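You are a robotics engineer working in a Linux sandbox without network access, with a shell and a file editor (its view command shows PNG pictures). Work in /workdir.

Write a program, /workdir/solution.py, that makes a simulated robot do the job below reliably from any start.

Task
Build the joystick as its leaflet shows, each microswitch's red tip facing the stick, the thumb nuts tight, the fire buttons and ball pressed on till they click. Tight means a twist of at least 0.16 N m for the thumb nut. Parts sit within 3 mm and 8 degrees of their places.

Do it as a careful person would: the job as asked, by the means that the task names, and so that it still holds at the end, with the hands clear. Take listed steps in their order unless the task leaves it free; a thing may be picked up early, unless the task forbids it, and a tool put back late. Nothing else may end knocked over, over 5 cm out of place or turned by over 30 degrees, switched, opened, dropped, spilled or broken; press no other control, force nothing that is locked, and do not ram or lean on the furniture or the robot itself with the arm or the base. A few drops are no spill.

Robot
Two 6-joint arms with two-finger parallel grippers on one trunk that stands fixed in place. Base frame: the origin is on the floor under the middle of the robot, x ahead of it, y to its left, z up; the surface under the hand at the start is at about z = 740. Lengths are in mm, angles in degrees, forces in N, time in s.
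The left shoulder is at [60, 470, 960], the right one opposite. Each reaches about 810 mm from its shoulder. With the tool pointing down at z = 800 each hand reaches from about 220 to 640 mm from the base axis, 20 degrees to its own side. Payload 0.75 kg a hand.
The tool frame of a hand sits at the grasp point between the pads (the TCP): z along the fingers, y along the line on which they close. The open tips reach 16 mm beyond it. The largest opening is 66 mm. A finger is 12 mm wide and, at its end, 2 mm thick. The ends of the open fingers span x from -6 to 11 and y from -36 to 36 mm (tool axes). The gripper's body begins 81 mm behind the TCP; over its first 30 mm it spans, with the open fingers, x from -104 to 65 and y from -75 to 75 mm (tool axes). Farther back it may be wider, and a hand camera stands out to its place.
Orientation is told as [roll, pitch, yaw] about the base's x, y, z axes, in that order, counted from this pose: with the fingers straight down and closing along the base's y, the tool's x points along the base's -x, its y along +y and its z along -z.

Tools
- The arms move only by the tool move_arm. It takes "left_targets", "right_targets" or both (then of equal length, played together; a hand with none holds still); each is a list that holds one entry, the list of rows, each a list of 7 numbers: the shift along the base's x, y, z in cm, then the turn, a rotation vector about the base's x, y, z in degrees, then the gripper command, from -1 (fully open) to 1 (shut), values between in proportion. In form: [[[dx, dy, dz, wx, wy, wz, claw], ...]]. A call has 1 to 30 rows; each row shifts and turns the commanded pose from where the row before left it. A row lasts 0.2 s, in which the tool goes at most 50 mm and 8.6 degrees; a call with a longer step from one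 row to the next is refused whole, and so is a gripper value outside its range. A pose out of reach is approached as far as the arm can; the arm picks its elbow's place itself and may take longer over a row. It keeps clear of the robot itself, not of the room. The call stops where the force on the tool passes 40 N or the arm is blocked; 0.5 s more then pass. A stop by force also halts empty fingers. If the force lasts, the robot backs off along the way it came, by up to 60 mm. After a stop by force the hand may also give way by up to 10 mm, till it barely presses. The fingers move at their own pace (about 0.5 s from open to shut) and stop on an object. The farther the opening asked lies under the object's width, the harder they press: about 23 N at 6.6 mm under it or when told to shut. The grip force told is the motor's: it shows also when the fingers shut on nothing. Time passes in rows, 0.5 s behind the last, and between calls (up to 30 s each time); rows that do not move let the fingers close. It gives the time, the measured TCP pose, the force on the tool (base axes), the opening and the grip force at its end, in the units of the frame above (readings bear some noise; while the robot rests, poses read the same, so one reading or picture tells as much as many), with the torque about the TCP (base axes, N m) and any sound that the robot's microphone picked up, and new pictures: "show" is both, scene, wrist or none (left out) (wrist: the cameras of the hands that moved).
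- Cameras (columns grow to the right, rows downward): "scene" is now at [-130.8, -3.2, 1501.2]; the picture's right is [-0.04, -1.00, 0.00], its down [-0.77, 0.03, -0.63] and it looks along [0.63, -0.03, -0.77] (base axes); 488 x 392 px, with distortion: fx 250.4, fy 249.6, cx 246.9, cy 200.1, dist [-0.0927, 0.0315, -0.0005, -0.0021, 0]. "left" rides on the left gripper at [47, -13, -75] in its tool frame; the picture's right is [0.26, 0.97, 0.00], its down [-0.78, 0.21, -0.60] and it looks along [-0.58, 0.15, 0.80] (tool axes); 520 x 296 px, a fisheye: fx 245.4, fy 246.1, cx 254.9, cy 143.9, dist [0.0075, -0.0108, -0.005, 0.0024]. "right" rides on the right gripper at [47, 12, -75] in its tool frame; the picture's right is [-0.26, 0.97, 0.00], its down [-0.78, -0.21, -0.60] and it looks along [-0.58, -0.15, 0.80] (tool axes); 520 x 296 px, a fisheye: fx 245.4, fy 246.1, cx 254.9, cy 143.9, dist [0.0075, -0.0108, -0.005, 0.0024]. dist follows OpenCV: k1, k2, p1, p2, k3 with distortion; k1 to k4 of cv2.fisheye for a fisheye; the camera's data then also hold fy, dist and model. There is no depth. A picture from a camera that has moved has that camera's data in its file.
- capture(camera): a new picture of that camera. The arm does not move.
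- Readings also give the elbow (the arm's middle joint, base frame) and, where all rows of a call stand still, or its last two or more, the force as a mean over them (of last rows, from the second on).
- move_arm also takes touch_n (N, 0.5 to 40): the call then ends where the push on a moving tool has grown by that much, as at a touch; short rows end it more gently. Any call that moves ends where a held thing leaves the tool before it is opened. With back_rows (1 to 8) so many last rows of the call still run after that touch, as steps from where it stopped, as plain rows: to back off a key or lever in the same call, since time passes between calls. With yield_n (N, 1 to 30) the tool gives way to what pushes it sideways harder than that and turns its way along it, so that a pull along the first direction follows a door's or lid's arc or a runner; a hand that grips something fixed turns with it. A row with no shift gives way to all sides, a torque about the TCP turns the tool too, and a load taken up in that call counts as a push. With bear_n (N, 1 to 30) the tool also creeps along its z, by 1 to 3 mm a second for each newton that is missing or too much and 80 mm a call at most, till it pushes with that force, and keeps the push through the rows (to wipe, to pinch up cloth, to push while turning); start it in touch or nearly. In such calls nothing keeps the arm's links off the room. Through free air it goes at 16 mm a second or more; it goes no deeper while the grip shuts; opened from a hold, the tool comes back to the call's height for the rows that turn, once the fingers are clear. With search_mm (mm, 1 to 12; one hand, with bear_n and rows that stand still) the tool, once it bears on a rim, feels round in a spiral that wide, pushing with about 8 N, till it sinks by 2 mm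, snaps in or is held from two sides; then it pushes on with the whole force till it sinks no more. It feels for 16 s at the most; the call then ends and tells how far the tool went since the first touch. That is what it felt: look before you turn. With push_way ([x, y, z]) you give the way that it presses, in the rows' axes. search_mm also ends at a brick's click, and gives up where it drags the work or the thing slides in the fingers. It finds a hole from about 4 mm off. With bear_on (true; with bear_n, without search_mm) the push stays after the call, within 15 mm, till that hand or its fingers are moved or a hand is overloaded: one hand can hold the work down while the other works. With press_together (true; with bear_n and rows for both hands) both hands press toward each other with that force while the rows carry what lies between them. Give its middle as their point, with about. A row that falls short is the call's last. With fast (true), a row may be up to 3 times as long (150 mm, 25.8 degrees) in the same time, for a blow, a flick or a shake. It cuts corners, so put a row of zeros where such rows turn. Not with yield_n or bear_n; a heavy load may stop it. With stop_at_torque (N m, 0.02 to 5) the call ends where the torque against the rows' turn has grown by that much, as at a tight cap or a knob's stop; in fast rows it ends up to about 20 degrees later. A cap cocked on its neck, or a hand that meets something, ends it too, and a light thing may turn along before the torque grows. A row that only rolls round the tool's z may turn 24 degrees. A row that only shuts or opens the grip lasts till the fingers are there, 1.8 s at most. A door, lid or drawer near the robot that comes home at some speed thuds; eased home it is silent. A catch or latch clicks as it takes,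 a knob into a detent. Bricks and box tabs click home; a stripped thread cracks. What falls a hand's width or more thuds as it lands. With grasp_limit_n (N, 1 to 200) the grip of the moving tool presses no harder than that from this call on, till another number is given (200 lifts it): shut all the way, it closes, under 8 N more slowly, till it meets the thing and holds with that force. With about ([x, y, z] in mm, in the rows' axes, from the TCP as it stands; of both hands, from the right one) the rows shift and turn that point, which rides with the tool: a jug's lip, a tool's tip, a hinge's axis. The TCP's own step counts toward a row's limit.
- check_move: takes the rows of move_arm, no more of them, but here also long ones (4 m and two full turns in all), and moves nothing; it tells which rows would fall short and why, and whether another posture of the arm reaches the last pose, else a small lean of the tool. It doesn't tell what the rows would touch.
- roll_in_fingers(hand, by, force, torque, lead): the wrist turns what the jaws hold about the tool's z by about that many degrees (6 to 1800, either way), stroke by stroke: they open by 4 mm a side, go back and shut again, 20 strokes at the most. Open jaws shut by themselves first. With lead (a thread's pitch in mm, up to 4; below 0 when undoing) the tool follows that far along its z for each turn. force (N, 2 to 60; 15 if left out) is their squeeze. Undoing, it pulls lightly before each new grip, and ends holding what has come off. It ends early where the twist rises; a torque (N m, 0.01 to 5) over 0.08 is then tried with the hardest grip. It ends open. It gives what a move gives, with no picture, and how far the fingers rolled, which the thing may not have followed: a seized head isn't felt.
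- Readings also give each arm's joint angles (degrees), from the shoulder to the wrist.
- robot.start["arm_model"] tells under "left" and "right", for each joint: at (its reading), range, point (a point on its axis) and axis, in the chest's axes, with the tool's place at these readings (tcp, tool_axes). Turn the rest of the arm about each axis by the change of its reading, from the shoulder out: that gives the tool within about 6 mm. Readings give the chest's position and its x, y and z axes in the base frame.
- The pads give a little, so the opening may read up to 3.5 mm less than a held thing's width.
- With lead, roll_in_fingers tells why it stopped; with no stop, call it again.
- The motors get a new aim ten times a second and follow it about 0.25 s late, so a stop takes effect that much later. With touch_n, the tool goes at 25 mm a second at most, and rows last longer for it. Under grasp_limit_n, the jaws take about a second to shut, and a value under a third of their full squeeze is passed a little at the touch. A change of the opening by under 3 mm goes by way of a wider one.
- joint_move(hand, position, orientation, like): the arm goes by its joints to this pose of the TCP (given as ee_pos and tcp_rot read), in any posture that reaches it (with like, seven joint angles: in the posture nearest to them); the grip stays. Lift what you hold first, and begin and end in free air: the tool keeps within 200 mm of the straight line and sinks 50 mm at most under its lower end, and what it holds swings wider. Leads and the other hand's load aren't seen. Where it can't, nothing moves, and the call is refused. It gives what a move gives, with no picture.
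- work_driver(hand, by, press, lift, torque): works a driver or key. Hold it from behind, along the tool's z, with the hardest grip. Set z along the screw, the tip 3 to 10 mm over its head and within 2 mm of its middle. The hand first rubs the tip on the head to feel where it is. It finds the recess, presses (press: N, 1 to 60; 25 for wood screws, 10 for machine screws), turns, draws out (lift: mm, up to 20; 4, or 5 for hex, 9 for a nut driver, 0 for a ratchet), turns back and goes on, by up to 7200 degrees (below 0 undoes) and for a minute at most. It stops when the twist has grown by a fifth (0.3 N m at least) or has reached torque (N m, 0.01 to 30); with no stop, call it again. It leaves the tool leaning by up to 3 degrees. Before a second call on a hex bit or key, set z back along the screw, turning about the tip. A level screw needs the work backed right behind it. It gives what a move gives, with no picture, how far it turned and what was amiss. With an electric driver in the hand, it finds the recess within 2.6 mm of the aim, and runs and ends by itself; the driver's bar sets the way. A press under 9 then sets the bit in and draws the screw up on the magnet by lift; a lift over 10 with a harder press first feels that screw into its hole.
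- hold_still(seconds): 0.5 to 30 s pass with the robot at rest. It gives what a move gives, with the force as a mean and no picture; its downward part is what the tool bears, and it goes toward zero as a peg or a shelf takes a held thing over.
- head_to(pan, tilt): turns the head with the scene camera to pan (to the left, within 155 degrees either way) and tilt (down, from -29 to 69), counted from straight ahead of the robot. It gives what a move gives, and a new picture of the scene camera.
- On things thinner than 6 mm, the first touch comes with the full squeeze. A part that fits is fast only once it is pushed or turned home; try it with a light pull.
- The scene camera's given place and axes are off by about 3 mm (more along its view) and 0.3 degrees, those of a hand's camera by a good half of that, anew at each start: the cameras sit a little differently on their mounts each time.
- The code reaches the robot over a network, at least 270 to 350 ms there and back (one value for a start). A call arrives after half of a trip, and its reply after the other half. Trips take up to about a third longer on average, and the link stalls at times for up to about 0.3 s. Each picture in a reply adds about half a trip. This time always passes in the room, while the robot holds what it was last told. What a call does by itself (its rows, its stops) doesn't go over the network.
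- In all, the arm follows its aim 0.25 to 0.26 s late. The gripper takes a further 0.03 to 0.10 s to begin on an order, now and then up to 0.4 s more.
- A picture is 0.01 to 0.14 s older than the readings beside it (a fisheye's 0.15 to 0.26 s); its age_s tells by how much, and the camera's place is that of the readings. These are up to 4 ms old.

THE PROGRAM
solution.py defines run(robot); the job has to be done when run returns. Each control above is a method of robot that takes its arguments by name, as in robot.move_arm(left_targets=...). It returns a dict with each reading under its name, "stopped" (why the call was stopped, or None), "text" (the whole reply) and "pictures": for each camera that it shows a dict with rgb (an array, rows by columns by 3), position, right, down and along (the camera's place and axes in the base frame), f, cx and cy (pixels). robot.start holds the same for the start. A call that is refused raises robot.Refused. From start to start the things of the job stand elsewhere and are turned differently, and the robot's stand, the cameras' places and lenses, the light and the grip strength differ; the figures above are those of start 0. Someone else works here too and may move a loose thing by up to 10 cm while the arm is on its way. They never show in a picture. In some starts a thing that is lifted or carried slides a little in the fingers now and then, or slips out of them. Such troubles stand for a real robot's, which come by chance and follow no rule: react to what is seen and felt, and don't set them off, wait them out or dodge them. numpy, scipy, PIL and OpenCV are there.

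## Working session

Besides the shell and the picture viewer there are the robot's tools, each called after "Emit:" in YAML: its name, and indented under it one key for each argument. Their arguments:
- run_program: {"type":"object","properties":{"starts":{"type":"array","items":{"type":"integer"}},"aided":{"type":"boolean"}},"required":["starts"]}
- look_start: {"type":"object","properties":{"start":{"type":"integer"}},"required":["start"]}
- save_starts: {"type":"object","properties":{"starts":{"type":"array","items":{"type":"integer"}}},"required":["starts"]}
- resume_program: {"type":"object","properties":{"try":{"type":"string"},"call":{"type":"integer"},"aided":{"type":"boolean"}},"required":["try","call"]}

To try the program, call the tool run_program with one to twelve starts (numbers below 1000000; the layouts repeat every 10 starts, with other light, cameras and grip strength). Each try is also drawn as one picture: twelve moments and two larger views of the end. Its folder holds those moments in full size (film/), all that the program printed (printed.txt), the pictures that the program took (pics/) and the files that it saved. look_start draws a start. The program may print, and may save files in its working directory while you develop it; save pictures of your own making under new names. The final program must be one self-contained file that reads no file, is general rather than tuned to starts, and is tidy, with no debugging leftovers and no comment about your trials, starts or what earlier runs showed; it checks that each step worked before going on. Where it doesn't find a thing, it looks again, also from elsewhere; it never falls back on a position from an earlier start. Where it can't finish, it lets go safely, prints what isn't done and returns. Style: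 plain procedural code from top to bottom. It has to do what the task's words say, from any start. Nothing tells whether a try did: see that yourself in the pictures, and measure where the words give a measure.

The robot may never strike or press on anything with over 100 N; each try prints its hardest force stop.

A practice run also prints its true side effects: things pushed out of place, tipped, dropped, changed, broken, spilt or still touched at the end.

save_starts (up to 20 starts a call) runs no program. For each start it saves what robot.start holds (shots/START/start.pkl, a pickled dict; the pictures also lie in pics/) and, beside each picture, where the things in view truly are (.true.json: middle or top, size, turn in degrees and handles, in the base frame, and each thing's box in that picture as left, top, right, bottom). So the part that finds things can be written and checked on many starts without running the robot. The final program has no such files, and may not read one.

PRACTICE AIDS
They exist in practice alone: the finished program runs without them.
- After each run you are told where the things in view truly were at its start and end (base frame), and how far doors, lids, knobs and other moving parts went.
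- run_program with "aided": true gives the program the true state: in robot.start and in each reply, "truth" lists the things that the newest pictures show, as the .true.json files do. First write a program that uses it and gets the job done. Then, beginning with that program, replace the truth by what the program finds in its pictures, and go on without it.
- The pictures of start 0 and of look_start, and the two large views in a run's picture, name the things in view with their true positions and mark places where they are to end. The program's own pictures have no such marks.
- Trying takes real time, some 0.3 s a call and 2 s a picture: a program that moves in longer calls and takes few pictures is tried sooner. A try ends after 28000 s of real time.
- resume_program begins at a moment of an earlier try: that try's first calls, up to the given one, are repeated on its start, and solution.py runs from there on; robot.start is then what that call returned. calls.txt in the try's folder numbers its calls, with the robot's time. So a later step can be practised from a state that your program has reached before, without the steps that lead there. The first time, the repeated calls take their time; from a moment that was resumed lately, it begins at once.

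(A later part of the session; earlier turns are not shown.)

```bash
cd /workdir && cat src/e_sight.py src/f_room.py
```

```text
# --------------------------------------------------------------------------------- finding things

# A finger's outline in the tool frame, y counted from its inner face: back edge, tip, far edge.
FINGER_EDGES = [((14.5, 15.5, -15.5), (8.6, 3.1, 13.9)), ((7.6, 0, 15.85), (0.8, -0.1, 15.65)), ((-2.2, 0.15, 13.4), (-19.3, 4.9, -34.4))]


def finger_points(width, side):
    """Points on the outside of a finger's blade, of its knuckle and of its root."""
    blade = [(x, y, 16 - d) for d in (0, 4, 9, 16, 25, 35, 45, 55, 68)
             for x, y in ((9.5 + 0.2 * d, 0), (8.1 + 0.2 * d, 2 + 0.43 * d), (-1.1 - 0.27 * d, 0), (-1.1 - 0.3 * d, 2 + 0.3 * d))]
    knuckle = [(x, y, z) for x, z in ((17, -36), (25, -41), (28.5, -50), (27, -60), (10, -60)) for y in (1, 14, 28)]
    root = [(x, y, z) for x, z in ((27, -56), (28, -75), (5, -75), (-20, -60)) for y in (0, 14, 33)]
    return [(np.array(piece, float) + (0, width / 2, 0)) * (1, side, 1) for piece in (blade, knuckle, root)]


def develop(camera):
    """The newest picture of a camera, with its true pose and a mask of what the fingers leave free."""
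    pic = dict(now["reply"]["pictures"][camera])
    u, _, v = np.linalg.svd(np.array([pic["right"], pic["down"], pic["along"]], float).T)
    pic["pose"] = frame(pic["position"])
    pic["pose"][:3, :3] = u @ v
    pic["smooth"] = cv2.GaussianBlur(pic["rgb"].astype(np.float32), (0, 0), 0.6)
    free = np.full(pic["rgb"].shape[:2], 255, np.uint8)
    if camera in HANDS:
        mount = arms[camera].setdefault("mount", inv(read_pose(camera)) @ pic["pose"])
        pic["pose"], pic["width"], pic["joints"] = tool(camera) @ mount, opening(camera), read_joints(camera)
        rows, columns = np.indices(free.shape)
        free[np.hypot(columns - pic["cx"], rows - pic["cy"]) > 250] = 0
        for piece in finger_points(pic["width"], -1) + finger_points(pic["width"], 1):
            cv2.fillConvexPoly(free, cv2.convexHull(project(pic, apply(tool(camera), piece)).round().astype(np.int32)), 0)
    pic["free"] = cv2.erode(free, np.ones((5, 5), np.uint8), borderValue=0)
    return pic


def snap(hand):
    """Let the hand come to rest and take a picture with its camera."""
    call("move_arm", **{hand + "_targets": [[[0, 0, 0, 0, 0, 0, arms[hand]["claw"]]]]}, show="wrist")
    return develop(hand)


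def fit_mount(hand, pics):
    """Correct the camera's place on the hand by where the fingers' edges show."""
    points, ways = (np.concatenate(column) for column in zip(*[segment(a, b, 2.0) for a, b in FINGER_EDGES]))
    shift = np.zeros(3)
    for reach in (14, 10, 6, 3, 2, 2):
        rows = []
        for pic in pics:
            T = pic["pose"] @ inv(arms[hand]["mount"])
            for side in (-1, 1):
                X = apply(T, (points + (0, pic["width"] / 2, 0)) * (1, side, 1) - shift)
                uv, across = project(pic, X), normals(pic, X, ways * (-side, -1, -side) @ T[:3, :3].T)
                off, strength = find_edges(pic, uv, across, np.full(X.shape, 0.577), np.zeros(len(X), bool), reach)
                J = np.array([((project(pic, X - 0.05 * axis) - uv) * across).sum(1) / 0.05 for axis in T[:3, :3].T]).T
                rows.append(np.c_[J, off][(strength > 25) & (uv[:, 1] < 290)])
        rows = np.vstack(rows)
        shift += least_squares(lambda x: np.r_[rows[:, :3] @ x - rows[:, 3], 0.3 * (shift + x)], np.zeros(3),
                               loss="cauchy", f_scale=max(0.5, reach / 5)).x
    arms[hand]["mount"] = frame(shift) @ arms[hand]["mount"]


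def top_view(pic, corner, size, cell):
    """A picture laid flat on the table, with masks of what differs from the bare table in brightness, redness or blueness."""
    X, Y = np.indices(np.round(np.array(size) / cell).astype(int)) * cell + np.reshape(corner, (2, 1, 1))
    uv = project(pic, np.stack([X, Y, np.full(X.shape, TABLE + 6)], -1))
    seen = sample(pic["free"], uv) == 255
    if seen.sum() < 100:
        raise Trouble("the place is out of sight")
    r, g, b = np.moveaxis(np.log(sample(pic["smooth"], uv) + 10), -1, 0)
    tone = np.stack([(r + g + b) / 3, r - g, b - g], -1)
    tone -= np.median(tone[seen & (b - r >= np.percentile((b - r)[seen], 60))], 0)
    box = (int(60 / cell) | 1,) * 2
    for limit in (0.3, 0.2):
        bare = (seen & (np.hypot(tone[..., 1], tone[..., 2]) < 0.045) & (np.abs(tone[..., 0]) < limit)).astype(np.float32)
        tone -= cv2.blur(cv2.blur(tone * bare[..., None], box), box) / (cv2.blur(cv2.blur(bare, box), box)[..., None] + 0.02)
    light, red, blue = np.moveaxis(cv2.GaussianBlur(tone, (0, 0), 1.2 / cell), -1, 0)
    masks = dict(any=np.hypot(np.hypot(red, blue) / 0.065, light / np.where(light > 0, 0.2, 0.5)) > 1,
                 dark=(light < -0.45) & (np.hypot(red, blue) < 0.25), vivid=np.hypot(red, blue) > 0.22, yellow=blue + red < -0.5)
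    return dict(corner=np.array(corner), cell=cell, seen=seen, tone=tone, masks={name: m & seen for name, m in masks.items()})


def blobs_in(view):
    """The patches of a top view, each with its place, direction and looks."""
    blobs = []
    for mask in view["masks"].values():
        contours, nesting = cv2.findContours(mask.astype(np.uint8), cv2.RETR_CCOMP, cv2.CHAIN_APPROX_NONE)
        for i, contour in enumerate(contours):
            if nesting[0, i, 3] >= 0 or not 100 < cv2.contourArea(contour) * view["cell"] ** 2 < 50000:
                continue
            tone = view["tone"][cv2.drawContours(np.zeros(mask.shape, np.uint8), [contour], 0, 1, -1) > 0]
            strength = np.linalg.norm(tone * (0.5, 1, 1), axis=1)
            at, sides, angle = cv2.minAreaRect((contour[:, 0, ::-1] * view["cell"] + view["corner"]).astype(np.float32))
            looks = np.r_[np.log(np.sort(sides)[::-1] + view["cell"]), np.median(tone[strength >= np.median(strength)], 0)]
            blobs.append(dict(at=np.array(at), yaw=angle + 90 * (sides[1] > sides[0]), looks=looks))
    return blobs


# Length, width, brightness, redness and blueness of each thing in a top view (of the cover: its boss), and how much they vary.
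LOOKS = dict(
    case=((198, 124, -0.9, 0.08, -0.04), (0.07, 0.1, 0.25, 0.08, 0.08)),
    cover=((51, 44, -0.95, 0.1, -0.05), (0.14, 0.11, 0.3, 0.06, 0.06)),
    gate=((110, 34, -0.15, 0.28, -1.15), (0.12, 0.3, 0.4, 0.15, 0.25)),
    bush=((28, 24, -0.62, -0.24, 0.33), (0.25, 0.25, 0.3, 0.1, 0.11)),
    switch=((35, 22, -0.58, 0.08, -0.02), (0.15, 0.18, 0.18, 0.05, 0.05)),
    nut=((34, 29, -0.2, 0.16, -0.31), (0.2, 0.15, 0.3, 0.06, 0.09)),
    button=((52, 38, -0.35, 0.62, -0.5), (0.25, 0.2, 0.3, 0.13, 0.16)),
    washer=((39, 38, 0.13, 0.12, -0.11), (0.11, 0.11, 0.13, 0.05, 0.06)),
    ball=((50, 43, -0.62, 1.15, -0.07), (0.2, 0.15, 0.25, 0.25, 0.12)),
)


def unlikeness(kind, blob):
    usual, spread = LOOKS[kind]
    return float(np.square((blob["looks"] - np.r_[np.log(usual[:2]), usual[2:]]) / spread).sum())


def slide(pic, solids, guess, radius, others):
    """Shift a guess sideways to where its edges match the picture best. Gives the match and the pose."""
    size = max(np.max(s["half"]) for s in solids)
    edges = visible_edges(pic, solids, guess, others, max(1.5, size / 16))
    if edges is None:
        return -1.0, guess
    points, weight, across, change, shiny = edges
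    middle, eye = apply(guess, points.mean(0)), pic["pose"][:3, 3]
    reach = radius * pic["f"] / norm(middle - eye)
    shifts = np.mgrid[-reach:reach:1.5, -reach:reach:1.5].reshape(2, -1).T
    shifts = shifts[np.linalg.norm(shifts, axis=1) < reach]
    uv = project(pic, apply(guess, points))[:, None] + shifts
    soft = cv2.GaussianBlur(pic["smooth"], (0, 0), 0.8 if size < 30 else 1.4)
    slope = contrasts(sample(soft, uv + across[:, None]) - sample(soft, uv - across[:, None]), change, shiny)
    votes = np.tanh(slope / np.where(shiny[:, None], 50, 25)) * (sample(pic["free"], uv) == 255)
    match = weight @ votes / (weight.sum() + 10) - 0.08 * (np.linalg.norm(shifts, axis=1) / reach) ** 2
    way = rays(pic, project(pic, middle) + shifts[match.argmax()])[0]
    return match.max(), frame(eye + way * (middle[2] - eye[2]) / way[2] - middle) @ guess


def locate(pic, kind, guesses, radius, doubt, others=()):
    """Like fit, for a thing that lies within a radius of one of several guesses."""
    ranked = sorted((slide(pic, SOLIDS[kind], T, radius, others) for T in guesses), key=lambda found: -found[0])
    return max((fit(pic, SOLIDS[kind], T, doubt, (7, 5, 3, 2, 2), others) for _, T in ranked[:3]), key=lambda found: found[1])


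# ------------------------------------------------------------------------- the table and moving over it

AREA = ((215.0, -620.0), (520.0, 1240.0))   # corner and size of the part of the table that is searched
KEEP_OUT = [block(40, 0, 145, 700, TABLE, 828, DARK), block(840, 0, 100, 900, TABLE, 1100, DARK)]   # the robot's stand, the leaflets
LOW_THINGS, TALL_THINGS = 34.0, 90.0
known = {}       # poses of the case and of the parts rest
built = []       # kinds and seats of the parts that are in the case
sightings = []   # views of the large things, for calibrating the joints


def is_built(kind):
    return any(kind == other for other, _ in built)


def bodies(without=None):
    """Solids and poses of everything whose place is known."""
    things = []
    if "case" in known and without != "case":
        things += [("case", known["case"])] + [(kind, known["case"] @ seat) for kind, seat in built]
    if "rest" in known:
        on_rest = [("gate", known["rest"]), ("shaft", known["rest"] @ SHAFT_ON_REST)]
        things += [("rest", known["rest"])] + [(kind, T) for kind, T in on_rest if kind != without and not now[kind + " taken"]]
    return [(SOLIDS[kind], T) for kind, T in things]


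def silhouette(pic, view, points):
    """The cells of a top view that a thing with these outer points covers."""
    eye = pic["pose"][:3, 3]
    shadow = eye[:2] + (points[:, :2] - eye[:2]) * (TABLE + 6 - eye[2]) / (points[:, 2:] - eye[2])
    outline = cv2.convexHull(((shadow - view["corner"]) / view["cell"])[:, ::-1].round().astype(np.int32))
    return cv2.fillConvexPoly(np.zeros(view["seen"].shape, np.uint8), outline, 1)


def map_room():
    now["room"] = np.minimum(cv2.distanceTransform((~now["clutter"]).astype(np.uint8), cv2.DIST_L2, 5), 500) * now["view"]["cell"]


def explain(points, margin=10):
    """Take a thing off the map of the clutter."""
    size = 2 * int(margin / now["view"]["cell"]) + 1
    now["clutter"] &= cv2.dilate(silhouette(now["scene"], now["view"], points), np.ones((size, size), np.uint8)) == 0
    map_room()


def room_at(points, without=None):
    """How far points are from everything but the table top."""
    view = now["view"]
    cells = np.clip(((points[..., :2] - view["corner"]) / view["cell"]).round().astype(int), 0, np.array(view["seen"].shape) - 1)
    top = TABLE + (LOW_THINGS if len(known) == 2 else TALL_THINGS)
    room = np.minimum(np.maximum(now["room"][cells[..., 0], cells[..., 1]], points[..., 2] - top), distance(KEEP_OUT, points))
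    for solids, T in bodies(without):
        near = (np.abs(points - T[:3, 3]) < 150).all(-1)
        room[near] = np.minimum(room[near], distance(solids, apply(inv(T), points[near])))
    return room


def hand_points(width):
    """Points all over a hand whose fingers are that far apart: first those of the blades, then those of the bulky rest."""
    blade = [(x, y, TIP[2] - d) for d in (0, 2, 4, 7, 10, 14, 19, 25, 32, 39, 46)
             for x in np.linspace(-1.1 - 0.3 * d, 9 + 0.2 * d, 5 if d < 20 else 4) for y in (0, 2 + 0.43 * d)]
    blades = np.vstack([(np.array(blade) + (0, width / 2, 0)) * (1, side, 1) for side in (-1, 1)])
    rail = [(x, y, z) for x, z in ((-36, -81), (0, -78), (34, -81), (34, -115), (-36, -115)) for y in np.linspace(-77, 77, 9)]
    cameras = [(x, y, z) for x, z in ((40, -62), (66, -70), (66, -100), (-60, -98), (-82, -98), (-108, -98), (-118, -140))
               for y in (-30, -10, 10, 30)]
    return blades, np.vstack([*finger_points(width, -1)[1:], *finger_points(width, 1)[1:], rail, cameras])


def spread(poses, points):
    return np.einsum("...ij,nj->...ni", poses[..., :3, :3], points) + poses[..., None, :3, 3]


def posture_cost(hand, q):
    """What speaks against a posture: a stretched elbow, a straight wrist, a joint near its limit."""
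    cost = (np.maximum(45 - q[..., 2], 0) / 12) ** 2 + (np.maximum(30 - q[..., 4], 0) / 9) ** 2
    cost += np.maximum(np.abs(q[..., 3]) - 60, 0) / 40 + np.maximum(np.abs(q[..., 5]) - 150, 0) / 15
    return np.where(slack(hand, q) > 4, cost, np.inf)


def pose_costs(hand, poses, width, wanted, least, without=None, extra=0.0):
    """The cost of each tool pose, by posture and by the room that the fingers have; the bulky parts need more."""
    cost = posture_cost(hand, solve(hand, poses)) + extra
    cost[cost > np.sort(cost, axis=None)[:700][-1]] = np.inf
    usable = np.isfinite(cost)
    blades, bulk = (spread(poses[usable], points) for points in hand_points(width))
    room = room_at(blades, without).min(-1, initial=np.inf)
    bulk_room = np.minimum(room_at(bulk, without), bulk[..., 2] - TABLE).min(-1, initial=np.inf)
    cost[usable] += np.where((room < least) | (bulk_room < 3), np.inf,
                             3 * np.maximum((wanted - room) / (wanted - least), 0) ** 2 + (np.maximum(14 - bulk_room, 0) / 6) ** 2)
    return cost


def lifted(hand, q, height):
    """Joint angles for the same pose higher up, and nearer to the shoulder if need be."""
    T = raised(forward(hand, q), height)
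    for _ in range(40):
        if solve(hand, T)[2] > min(q[2], 35) - 3:
            break
        T[:2, 3] += 3 * unit(arms[hand]["shoulder"] - T[:3, 3])[:2]
    return solve(hand, T)


def travel(hand, goal, margin=18.0):
    """Go to true joint angles, rising over what is in the way."""
    start, held = joints(hand), arms[hand]["held"]
    points = np.vstack([*hand_points(opening(hand)), *([apply(held["pose"], HULL[held["kind"]])] if held else [])])
    lowest = [spread(forward(hand, q), points)[:, 2].min() for q in (start, goal)]
    for level in np.arange(TABLE + 45, TABLE + 260, 15):
        ups = [[lifted(hand, q, h) for h in np.linspace(0, max(level - low, 0), 2 + int(max(level - low, 0) / 30))]
               for q, low in zip((start, goal), lowest)]
        X = spread(forward(hand, np.linspace(ups[0][-1], ups[1][-1], 30)), points)
        if np.minimum(room_at(X, held and held["kind"]), X[..., 2] - TABLE - 15).min() > margin:
            break
    path = ups[0][1:] + ups[1][::-1]
    if not step_to(hand, path, pace=0.6 if held else 1.0):
        raise Trouble(f"the {hand} arm was stopped on its way")


def parking(hand):
    return solve(hand, flat(270, 490 * arms[hand]["side"], 930) @ FINGERS_DOWN)


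def park(hand):
    if np.abs(joints(hand) - parking(hand)).max() > 9:
        travel(hand, parking(hand))


def read_table():
    """Map the table by the newest picture of the head camera."""
    now["scene"] = develop("scene")
    now["view"] = view = top_view(now["scene"], *AREA, 2.0)
    now["blobs"], now["clutter"] = blobs_in(view), view["masks"]["any"].copy()
    map_room()
    for kind, T in list(known.items()):
        if view["masks"]["any"][silhouette(now["scene"], view, apply(T, HULL[kind])) > 0].mean() < 0.65:
            del known[kind]
    for solids, T in bodies() + [(KEEP_OUT[:1], np.eye(4))]:
        explain(apply(T, hull_points(solids)))


def survey():
    """Take both hands out of the view and map the table."""
    for hand in HANDS:
        park(hand)
    call("capture", camera="scene")
    read_table()


def look_at(hand, point, far=1.0, heading=None):
    """Put the hand's camera where it sees a point steeply from above, between the fingers, and take a picture."""
    out = unit((np.array(point) - arms[hand]["shoulder"]) * (1, 1, 0))
    poses = np.array([frame(point, lean * np.cross(out, UP)) @ flat(0, 0, 0, yaw) @ FINGERS_DOWN @ frame(-far * np.array(spot))
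                      for lean in (0, 12, 24, 36) for yaw in range(0, 360, 15) for spot in ((-35, 0, 95), (-85, 0, 100))])
    sight = unit(point - (poses @ arms[hand]["mount"])[:, :3, 3])
    cost = pose_costs(hand, poses, 66, 45, 20) + (np.degrees(np.arccos(-sight[:, 2])) / 25) ** 2
    cost += np.abs(solve(hand, poses) - joints(hand)).max(1) / 120
    if heading is not None:
        cost += np.abs(wrap(np.degrees(np.arctan2(-poses[:, 1, 0], -poses[:, 0, 0])) - heading)) / 10
    if not np.isfinite(cost.min()):
        raise Trouble("a place cannot be looked at")
    arms[hand]["claw"] = arms[hand]["claw"] if arms[hand]["held"] else -1.0
    travel(hand, solve(hand, poses[cost.argmin()]))
    return snap(hand)


def calibrate():
    """Find the joints' offsets that make all sightings of a thing agree, with the thing level at its height."""
    marks = list(dict.fromkeys(s["mark"] for s in sightings))

    def seen_at(s, offsets):
        return forward(s["hand"], s["joints"] + offsets[HANDS.index(s["hand"])]) @ arms[s["hand"]]["mount"] @ s["seen"]

    def misfit(x):
        offsets, places = x[:12].reshape(2, 6), x[12:].reshape(-1, 3)
        rows = [x[:12] / np.tile([1.5, 2, 2, 2, 2, 4], 2)]
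        for s in sightings:
            px, py, yaw = places[marks.index(s["mark"])]
            rows.append(s["weights"] @ six(inv(seen_at(s, offsets)) @ flat(px, py, s["height"], yaw)))
        return np.concatenate(rows)

    offsets = [arms[hand]["offset"] for hand in HANDS]
    first = [seen_at(next(s for s in sightings if s["mark"] == mark), offsets) for mark in marks]
    x = least_squares(misfit, np.concatenate(offsets + [(*T[:2, 3], yaw_of(T)) for T in first]), loss="soft_l1", f_scale=2, max_nfev=30).x
    for hand, offset in zip(HANDS, x[:12].reshape(2, 6)):
        arms[hand]["offset"] = offset
    return seen_at(sightings[-1], x[:12].reshape(2, 6))


def add_sighting(hand, pic, T, information, mark, height=TABLE):
    """Calibrate with one more view of a thing, and give its pose as it then appears."""
    scatter = np.linalg.inv(information / 9 + 1e-3 * np.eye(6)) + np.diag(np.square([0.7, 0.7, 0.7, 0.15, 0.15, 0.15]))
    sightings.append(dict(hand=hand, joints=pic["joints"], seen=inv(pic["pose"]) @ T, mark=mark, height=height,
                          weights=np.linalg.cholesky(np.linalg.inv(scatter)).T))
    return calibrate()
```

```bash
cd /workdir && cat src/g_plan.py src/h_take.py src/i_setup.py
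```

```text
# --------------------------------------------------------------------------------- choosing a grip

def hold(width, low, bite, lean, yaws=(0,), places=((0, 0),), rolls=(0,), play=6.0):
    """A way to hold a thing: its width there, the height of the fingertips, how far behind them the grip's middle lies,
    how far the hand may lean while it fits the part (below 0: for carrying only), and the room beside each open finger."""
    return dict(width=width, low=low, bite=bite, lean=lean, yaws=yaws, places=places, rolls=rolls, opening=width + 2 * play)


HOLDS = dict(
    case=[hold(3, 17, 12, -1, (0, 180), ((0, 53.5), (0, -53.5)), (0, -9, 9, -18, 18), play=7)],
    bush=[hold(19.5, 7.5, 2, 0), hold(20, 3, 4, -1)],
    switch=[hold(16, 2.5, 3.5, 0, (90, 270), ((0, 3),)),
            hold(16, 2, 4, -1, (90, 270, 70, 110, 250, 290), ((0, 1),), (0, -8, 8), play=10),
            hold(35, 2, 4, -1, (0, 180), ((0, 3.5),))],
    shaft=[hold(8.3, 50, 9, 40)],
    gate=[hold(30, -0.5, 3, 32, rolls=(0, -9, 9, -18, 18))],
    cover=[hold(43, 5.5, 4, 40, range(0, 360, 15))],
    nut=[hold(24, 5, 4.5, 0, places=((-3.6, 0),)), hold(24, 5, 4.5, -1)],
    button=[hold(21.2, 23.5, 3, 24), hold(29, 13, 7, -1)],
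    washer=[hold(17.2, 4, 3.5, 24)],
    ball=[hold(35, 6.5, 8, 16)],
)
TURNS = {kind: np.array([flat(0, 0, 0, yaw) for yaw in range(0, 360, 15 if kind in ROUND else 180 if kind == "gate" else 360)])
         for kind in HOLDS}


def pick_options(hand, kind, T, way):
    """The grips of a way to hold a thing: each as a tool pose in the thing's frame, with the turned pose of the thing
    at which it is taken best, the cost of that, and the hand's lean."""
    grips, extra, leans = [], [], []
    for place, yaw, lean, roll in itertools.product(way["places"], way["yaws"], range(-40, 57, 8), way["rolls"]):
        G = flat(0, 0, 0, yaw) @ frame(turn=(0, -lean, 0)) @ frame(turn=(roll, 0, 0)) @ FINGERS_DOWN
        G[:3, 3] = np.r_[place, 0] - apply(G, np.array(TIP) - (0, 0, way["bite"]))
        tips = apply(G, [(x, y * (way["opening"] / 2 + 2), TIP[2]) for x in (-1.1, 9.5) for y in (0, -1, 1)])[:, 2]
        G[2, 3] += max(way["low"] - tips[[0, 3]].min(), TABLE + 1 - T[2, 3] - tips.min())
        grips.append(G)
        leans.append(abs(lean))
        extra.append((lean / 22) ** 2 + (roll / 9) ** 2 + 0.7 * HOLDS[kind].index(way) +
                     (abs(np.cos(np.radians(yaw))) if kind == "cover" else 1.5 * (yaw % 90 > 0)))
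    turned = T @ TURNS[kind]
    costs = pose_costs(hand, turned[:, None] @ grips, way["opening"], 7, 1, kind, np.array(extra))
    return np.array(grips), turned[costs.argmin(0)], costs.min(0), np.array(leans)


def seat_costs(hand, kind, seats, grips, extra=0.0):
    """The seats with all their turns, and the costs of fitting a part there with each grip."""
    turned = np.array([seat @ flat(0, 0, 0, yaw) for seat in seats for yaw in STEPS[kind]["turns"]])
    poses = known["case"] @ flat(0, 0, STEPS[kind]["release"]) @ turned[:, None] @ grips
    return turned, pose_costs(hand, poses, HOLDS[kind][0]["width"] + 1, 1.5, -2, kind, extra)


def plan_direct(kind, T, seats):
    """The cheapest way to take a part so that it can go straight to one of the seats."""
    plans, way = [], HOLDS[kind][0]
    for hand in HANDS:
        grips, turned, costs, leans = pick_options(hand, kind, T, way)
        total = seat_costs(hand, kind, seats, grips, np.where(leans <= way["lean"], costs, np.inf))[1].min(0)
        best = total.argmin()
        plans.append(dict(cost=total[best], hand=hand, kind=kind, way=way, at=turned[best], grip=grips[best]))
    return min(plans, key=lambda plan: plan["cost"])


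def upright_cost(hand, places):
    """The cost of the posture with the fingers straight down at places."""
    poses = np.tile(FINGERS_DOWN, (len(places), 1, 1))
    poses[:, :3, 3] = places
    return posture_cost(hand, solve(hand, poses) * [1, 1, 1, 1, 1, 0])


def free_places(kind, seats=(), reserved=None):
    """Poses at which a thing can be laid down, and how ill they suit a new, upright grip on it for one of the seats."""
    grid = np.mgrid[260:600:15, -300:301:15, TABLE + 4:TABLE + 5].reshape(3, -1).T
    cost = np.min([upright_cost(hand, grid) + (upright_cost(hand, (known["case"] @ seats)[:, :3, 3]).min() if len(seats) else 0)
                   for hand in HANDS], 0)
    room = room_at(grid, kind)
    if reserved is not None:
        room = np.minimum(room, distance(FOOTPRINT, apply(inv(reserved), grid)) - 25)
    size = np.abs(HULL[kind][:, :2]).max(0).min()
    cost = np.where(room > size + 20, np.minimum(cost, 30) + (np.maximum(size + 45 - room, 0) / 12) ** 2, np.inf)
    best = [i for i in np.argsort(cost)[:300] if np.isfinite(cost[i])]
    poses = np.array([flat(*grid[i, :2], TABLE, yaw) for i in best for yaw in range(0, 360, 20)]).reshape(-1, 4, 4)
    outline = HULL[kind][cv2.convexHull(HULL[kind][:, :2].astype(np.float32), returnPoints=False)[:, 0]]
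    outline = np.vstack([segment(a, b, 12)[0] for a, b in zip(outline, np.roll(outline, 1, 0))]) * (1, 1, 0) + (0, 0, 4)
    return poses, np.repeat(cost[best], 18) + np.where(room_at(spread(poses, outline), kind).min(-1, initial=99) > 15, 0, np.inf)


def plan_move(kind, T, places, place_costs):
    """The cheapest way to take a thing and lay it at one of several poses."""
    plans = [dict(cost=np.inf)]
    for hand, way in itertools.product(HANDS, HOLDS[kind] if len(places) else ()):
        grips, turned, costs, _ = pick_options(hand, kind, T, way)
        best = np.argsort(costs)[:16]
        extra = costs[best] + (place_costs + np.linalg.norm(places[:, :2, 3] - T[:2, 3], axis=1) / 300)[:, None]
        total = pose_costs(hand, places[:, None] @ grips[best], way["opening"], 10, 3, kind, extra)
        place, i = np.unravel_index(total.argmin(), total.shape)
        plans.append(dict(cost=total.min(), hand=hand, kind=kind, way=way, at=turned[best[i]], grip=grips[best[i]], to=places[place]))
    return min(plans, key=lambda plan: plan["cost"])


# Places for the case where both hands reach it from straight above, and how much each is disliked.
STATIONS = [(flat(280 + dx, -15 + dy, TABLE, yaw + turn) @ flat(-STICK, 0), (dx / 15) ** 2 + (dy / 15) ** 2 + (turn / 15) ** 2 + 3 * (yaw > 0))
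            for dx in (0, -8) for dy in (0, -12, 15) for yaw in (-90, 90) for turn in (0, -12, 12)]
FOOTPRINT = [block(0, 0, 92, 55, 0, 40, BLACK)]


# ------------------------------------------------------------------------ finding, taking, laying down

LARGE = ("case", "cover", "gate")
GOOD_FIT = dict(case=0.62, cover=0.4, gate=0.5, shaft=0.4, nut=0.62, button=0.5, washer=0.55, bush=0.6, switch=0.62, ball=0.6)


def lying_height(kind):
    return TABLE + GATE_HEIGHT * (kind == "gate" and not now["gate taken"])


def candidates(kind, near=(300, 0)):
    """Guesses at a thing's pose from the head camera's map: the likely ones first, among those the nearest to a place."""
    eye, guesses = now["scene"]["pose"][:3, 3], []
    middle = lying_height(kind) + HULL[kind][:, 2].max() / 2
    for blob in sorted(now["blobs"], key=lambda b: max(unlikeness(kind, b), 5) + norm(b["at"] - near) / 100):
        at = blob["at"] - (blob["at"] - eye[:2]) * (middle - TABLE - 6) / (eye[2] - TABLE)
        taken = [distance(FOOTPRINT, apply(inv(known["case"]), (*at, TABLE + 5))) < 8] if "case" in known and kind != "case" else []
        if unlikeness(kind, blob) < 30 and not any(taken + [norm(at - T[:2, 3]) < 15 for T in guesses]):
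            guesses.append(flat(*at, lying_height(kind), blob["yaw"]))
    return guesses[:6]


def nearest_hand(T):
    return min(HANDS, key=lambda hand: norm(T[:2, 3] - arms[hand]["shoulder"][:2]))


def examine(hand, kind, guess, heading=None, sure=False):
    """Look at a place from close by. Gives the thing's pose if it lies there. Views of the case also calibrate the arm."""
    pic = look_at(hand, guess[:3, 3] + 10 * UP, 1.45 if kind in LARGE else 1.1, heading)
    if kind in ("case", "gate"):
        yaws = [turn + flip for turn in ((-4, 0, 4) if sure else range(-10, 11, 4)) for flip in ((0,) if sure or kind == "gate" else (0, 180))]
    else:
        yaws = [0] if kind in ROUND else range(0, 360, 5 if kind == "cover" else 12)
    doubt = (10, 10, 10, 3, 3, 8) if kind == "case" else (8, 8, 0.5, 0.3, 0.3, 8)
    T, quality, information = locate(pic, kind, [guess @ flat(0, 0, 0, yaw) for yaw in yaws], 38, doubt)
    if quality < GOOD_FIT[kind]:
        return None
    if kind == "case":
        T = add_sighting(hand, pic, T, information, now["case moves"])
    if kind == "gate" and not now["gate taken"]:
        stand = SOLIDS["rest"] + moved(SOLIDS["shaft"], SHAFT_ON_REST) * (not now["shaft taken"])
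        T = max(T @ TURNS["gate"], key=lambda M: fit(pic, stand, M, (1, 1, 1, 0.5, 0.5, 1), (3, 2), [(SOLIDS["gate"], T)])[1])
        known["rest"] = T
    return flat(*T[:2, 3], guess[2, 3], yaw_of(T))


def find(kind, near=(300, 0)):
    """The pose of a thing: the patches that look like it are examined in turn."""
    for guess in candidates(kind, near):
        T = examine(nearest_hand(guess), kind, guess)
        if T is not None:
            return T
        park(nearest_hand(guess))
    raise Trouble(f"no {kind} is to be seen")


def study_case(hand, turns):
    """Calibrate an arm by views of the case from several sides."""
    out = known["case"][:2, 3] - arms[hand]["shoulder"][:2]
    seen = 0
    for turn in turns:
        T = examine(hand, "case", known["case"], np.degrees(np.arctan2(out[1], out[0])) + turn, sure=True)
        if T is not None:
            known["case"], seen = T, seen + 1
    park(hand)
    if seen < 2:
        raise Trouble("the case is not where it was")


def check_grip(hand):
    held = arms[hand]["held"]
    if not held["way"]["width"] - (9 if held["way"]["width"] == 35 and held["kind"] == "switch" else 4.5) < opening(hand) < held["way"]["opening"] - 3 or opening(hand) < 0.3:
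        raise Trouble(f"the {held['kind']} is not in the fingers")


def take(plan):
    """Check a thing's place from just above it, grip it and lift it."""
    hand, kind, way, T = plan["hand"], plan["kind"], plan["way"], plan["at"]
    for other in HANDS:
        if other != hand:
            park(other)
    arms[hand]["claw"] = claw_for(way["opening"] + 14)
    travel(hand, solve(hand, raised(T @ plan["grip"], 38 if kind in ("case", "ball") else 28)))
    seen, quality, _ = locate(snap(hand), kind, [T], 12, (4, 4, 0.4, 0.3, 0.3, 4), bodies(kind))
    if quality < 0.7 * GOOD_FIT[kind]:
        raise Trouble(f"the {kind} is not where it was")
    T = flat(*seen[:3, 3], yaw_of(T if kind in ROUND else seen))
    goal = T @ plan["grip"]
    arms[hand]["claw"] = claw_for(way["opening"])
    glide(hand, raised(goal, 26 if kind in ("case", "ball") else 16))
    settle(hand, raised(goal, 26 if kind in ("case", "ball") else 16), 1.5, tries=2)
    glide(hand, raised(goal, 0.5), pace=0.2)
    settle(hand, goal, 1.0, tries=2)
    missed = apply(inv(tool(hand)), apply(goal, TIP)) - TIP
    set_fingers(hand, 0)
    pose = frame(missed * (1, 0, 1)) @ inv(plan["grip"])
    arms[hand]["held"] = dict(kind=kind, way=way, pose=pose, gripped=pose)
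    check_grip(hand)
    now[kind + " taken"] = True
    if not glide(hand, raised(tool(hand), 22), pace=0.15):
        raise Trouble(f"the {kind} did not come up")
    check_grip(hand)


def see_held(hand, pic):
    """Correct the pose of the thing in the fingers by a picture. Unless it has plainly slid, it is near where it was gripped."""
    held = arms[hand]["held"]
    kind, others, pivot = held["kind"], bodies(held["kind"]), apply(inv(held["gripped"]), TIP)
    T, quality, _ = fit(pic, SOLIDS[kind], tool(hand) @ held["gripped"], (1.5, 1.5, 0.4, 0.7, 0.7, 1.5), (6, 4, 3, 2, 2), others, pivot)
    slid, better, _ = fit(pic, SOLIDS[kind], tool(hand) @ held["pose"], (3, 3, 2, 6, 6, 3), (10, 6, 4, 3, 2, 2), others, pivot)
    if max(quality, better) < 0.8 * GOOD_FIT[kind]:
        raise Trouble(f"the {kind} has slid in the fingers")
    if better > quality + 0.12:
        T, held["gripped"] = slid, inv(tool(hand)) @ slid
    held["pose"] = inv(tool(hand)) @ T


def let_go(hand, width, rise=30):
    set_fingers(hand, width)
    arms[hand]["held"] = None
    glide(hand, raised(tool(hand), rise), pace=0.3)


def lay_down(hand, place):
    """Lay the held thing on the table."""
    held = arms[hand]["held"]
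    travel(hand, solve(hand, raised(place, 15) @ inv(held["pose"])))
    check_grip(hand)
    goal = place @ inv(held["pose"])
    goal = raised(goal, max(0, TABLE + 1 - apply(goal, hand_points(held["way"]["opening"])[0])[:, 2].min()))
    glide(hand, raised(goal, -1), pace=0.1, free=False)
    let_go(hand, held["way"]["opening"])


# ------------------------------------------------------------------------------------- getting ready

def wake_up(robot):
    """Learn the arms, and where the cameras truly sit on the hands."""
    now.update({"robot": robot, "reply": robot.start, "case moves": 0, "clicks": 0, "gate taken": False, "shaft taken": False})
    for hand in HANDS:
        set_up_arm(hand)
        develop(hand)
    read_table()
    for hand in HANDS:
        travel(hand, solve(hand, flat(340, 230 * arms[hand]["side"], 890) @ FINGERS_DOWN))
        wide = snap(hand)
        set_fingers(hand, 26)
        fit_mount(hand, [wide, snap(hand)])
        park(hand)
    call("head_to", pan=0, tilt=52)


def get_bearings():
    """Map the table, and find the case and the parts rest anew if they are not where they were."""
    survey()
    if "case" not in known:
        now["case moves"] += 1
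        known["case"] = find("case")
        for hand in sorted(HANDS, key=lambda hand: hand != nearest_hand(known["case"])):
            study_case(hand, (70, -70, 0) if hand != nearest_hand(known["case"]) else (60, -60))
    if "rest" not in known and not now["gate taken"]:
        find("gate")
    for solids, T in bodies():
        explain(apply(T, hull_points(solids)))


def shift(kind, T, places, place_costs):
    """Carry a thing to the best of several places."""
    plan = plan_move(kind, T, places, place_costs)
    if not np.isfinite(plan["cost"]):
        raise Trouble(f"there is no way to move the {kind}")
    take(plan)
    lay_down(plan["hand"], plan["to"])
    return plan


def bring_case():
    """One move toward having the case where both hands reach it: clear that place, or carry the case. Tells whether it is there."""
    get_bearings()
    stations, costs = (np.array(column) for column in zip(*STATIONS))
    if any(norm(T[:2, 3] - known["case"][:2, 3]) < 10 and abs(wrap(yaw_of(T) - yaw_of(known["case"]))) < 8 for T in stations):
        return True
    cells = np.c_[np.argwhere(now["clutter"]) * now["view"]["cell"] + now["view"]["corner"], np.full(now["clutter"].sum(), TABLE + 5)]
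    gaps = np.array([distance(FOOTPRINT, apply(inv(T), cells)) for T in stations])
    blocked = (gaps < 22).sum(1) > 25
    best = (costs + 6 * blocked).argmin()
    if blocked[best]:
        spot = cells[gaps[best] < 22][:, :2]
        blob, kind = min(itertools.product(now["blobs"], ("bush", "switch", "nut", "button", "washer", "ball")),
                         key=lambda pair: unlikeness(pair[1], pair[0]) + np.linalg.norm(spot - pair[0]["at"], axis=1).min())
        T = find(kind, blob["at"])
        explain(apply(T, HULL[kind]))
        shift(kind, T, *free_places(kind, reserved=stations[best]))
        return False
    plan = shift("case", known["case"], stations[~blocked], costs[~blocked])
    now["case moves"] += 1
    known["case"] = plan["to"]
    for hand in sorted(HANDS, key=lambda hand: hand != plan["hand"]):
        study_case(hand, (-90, 0, 90, 160))
    return False
```

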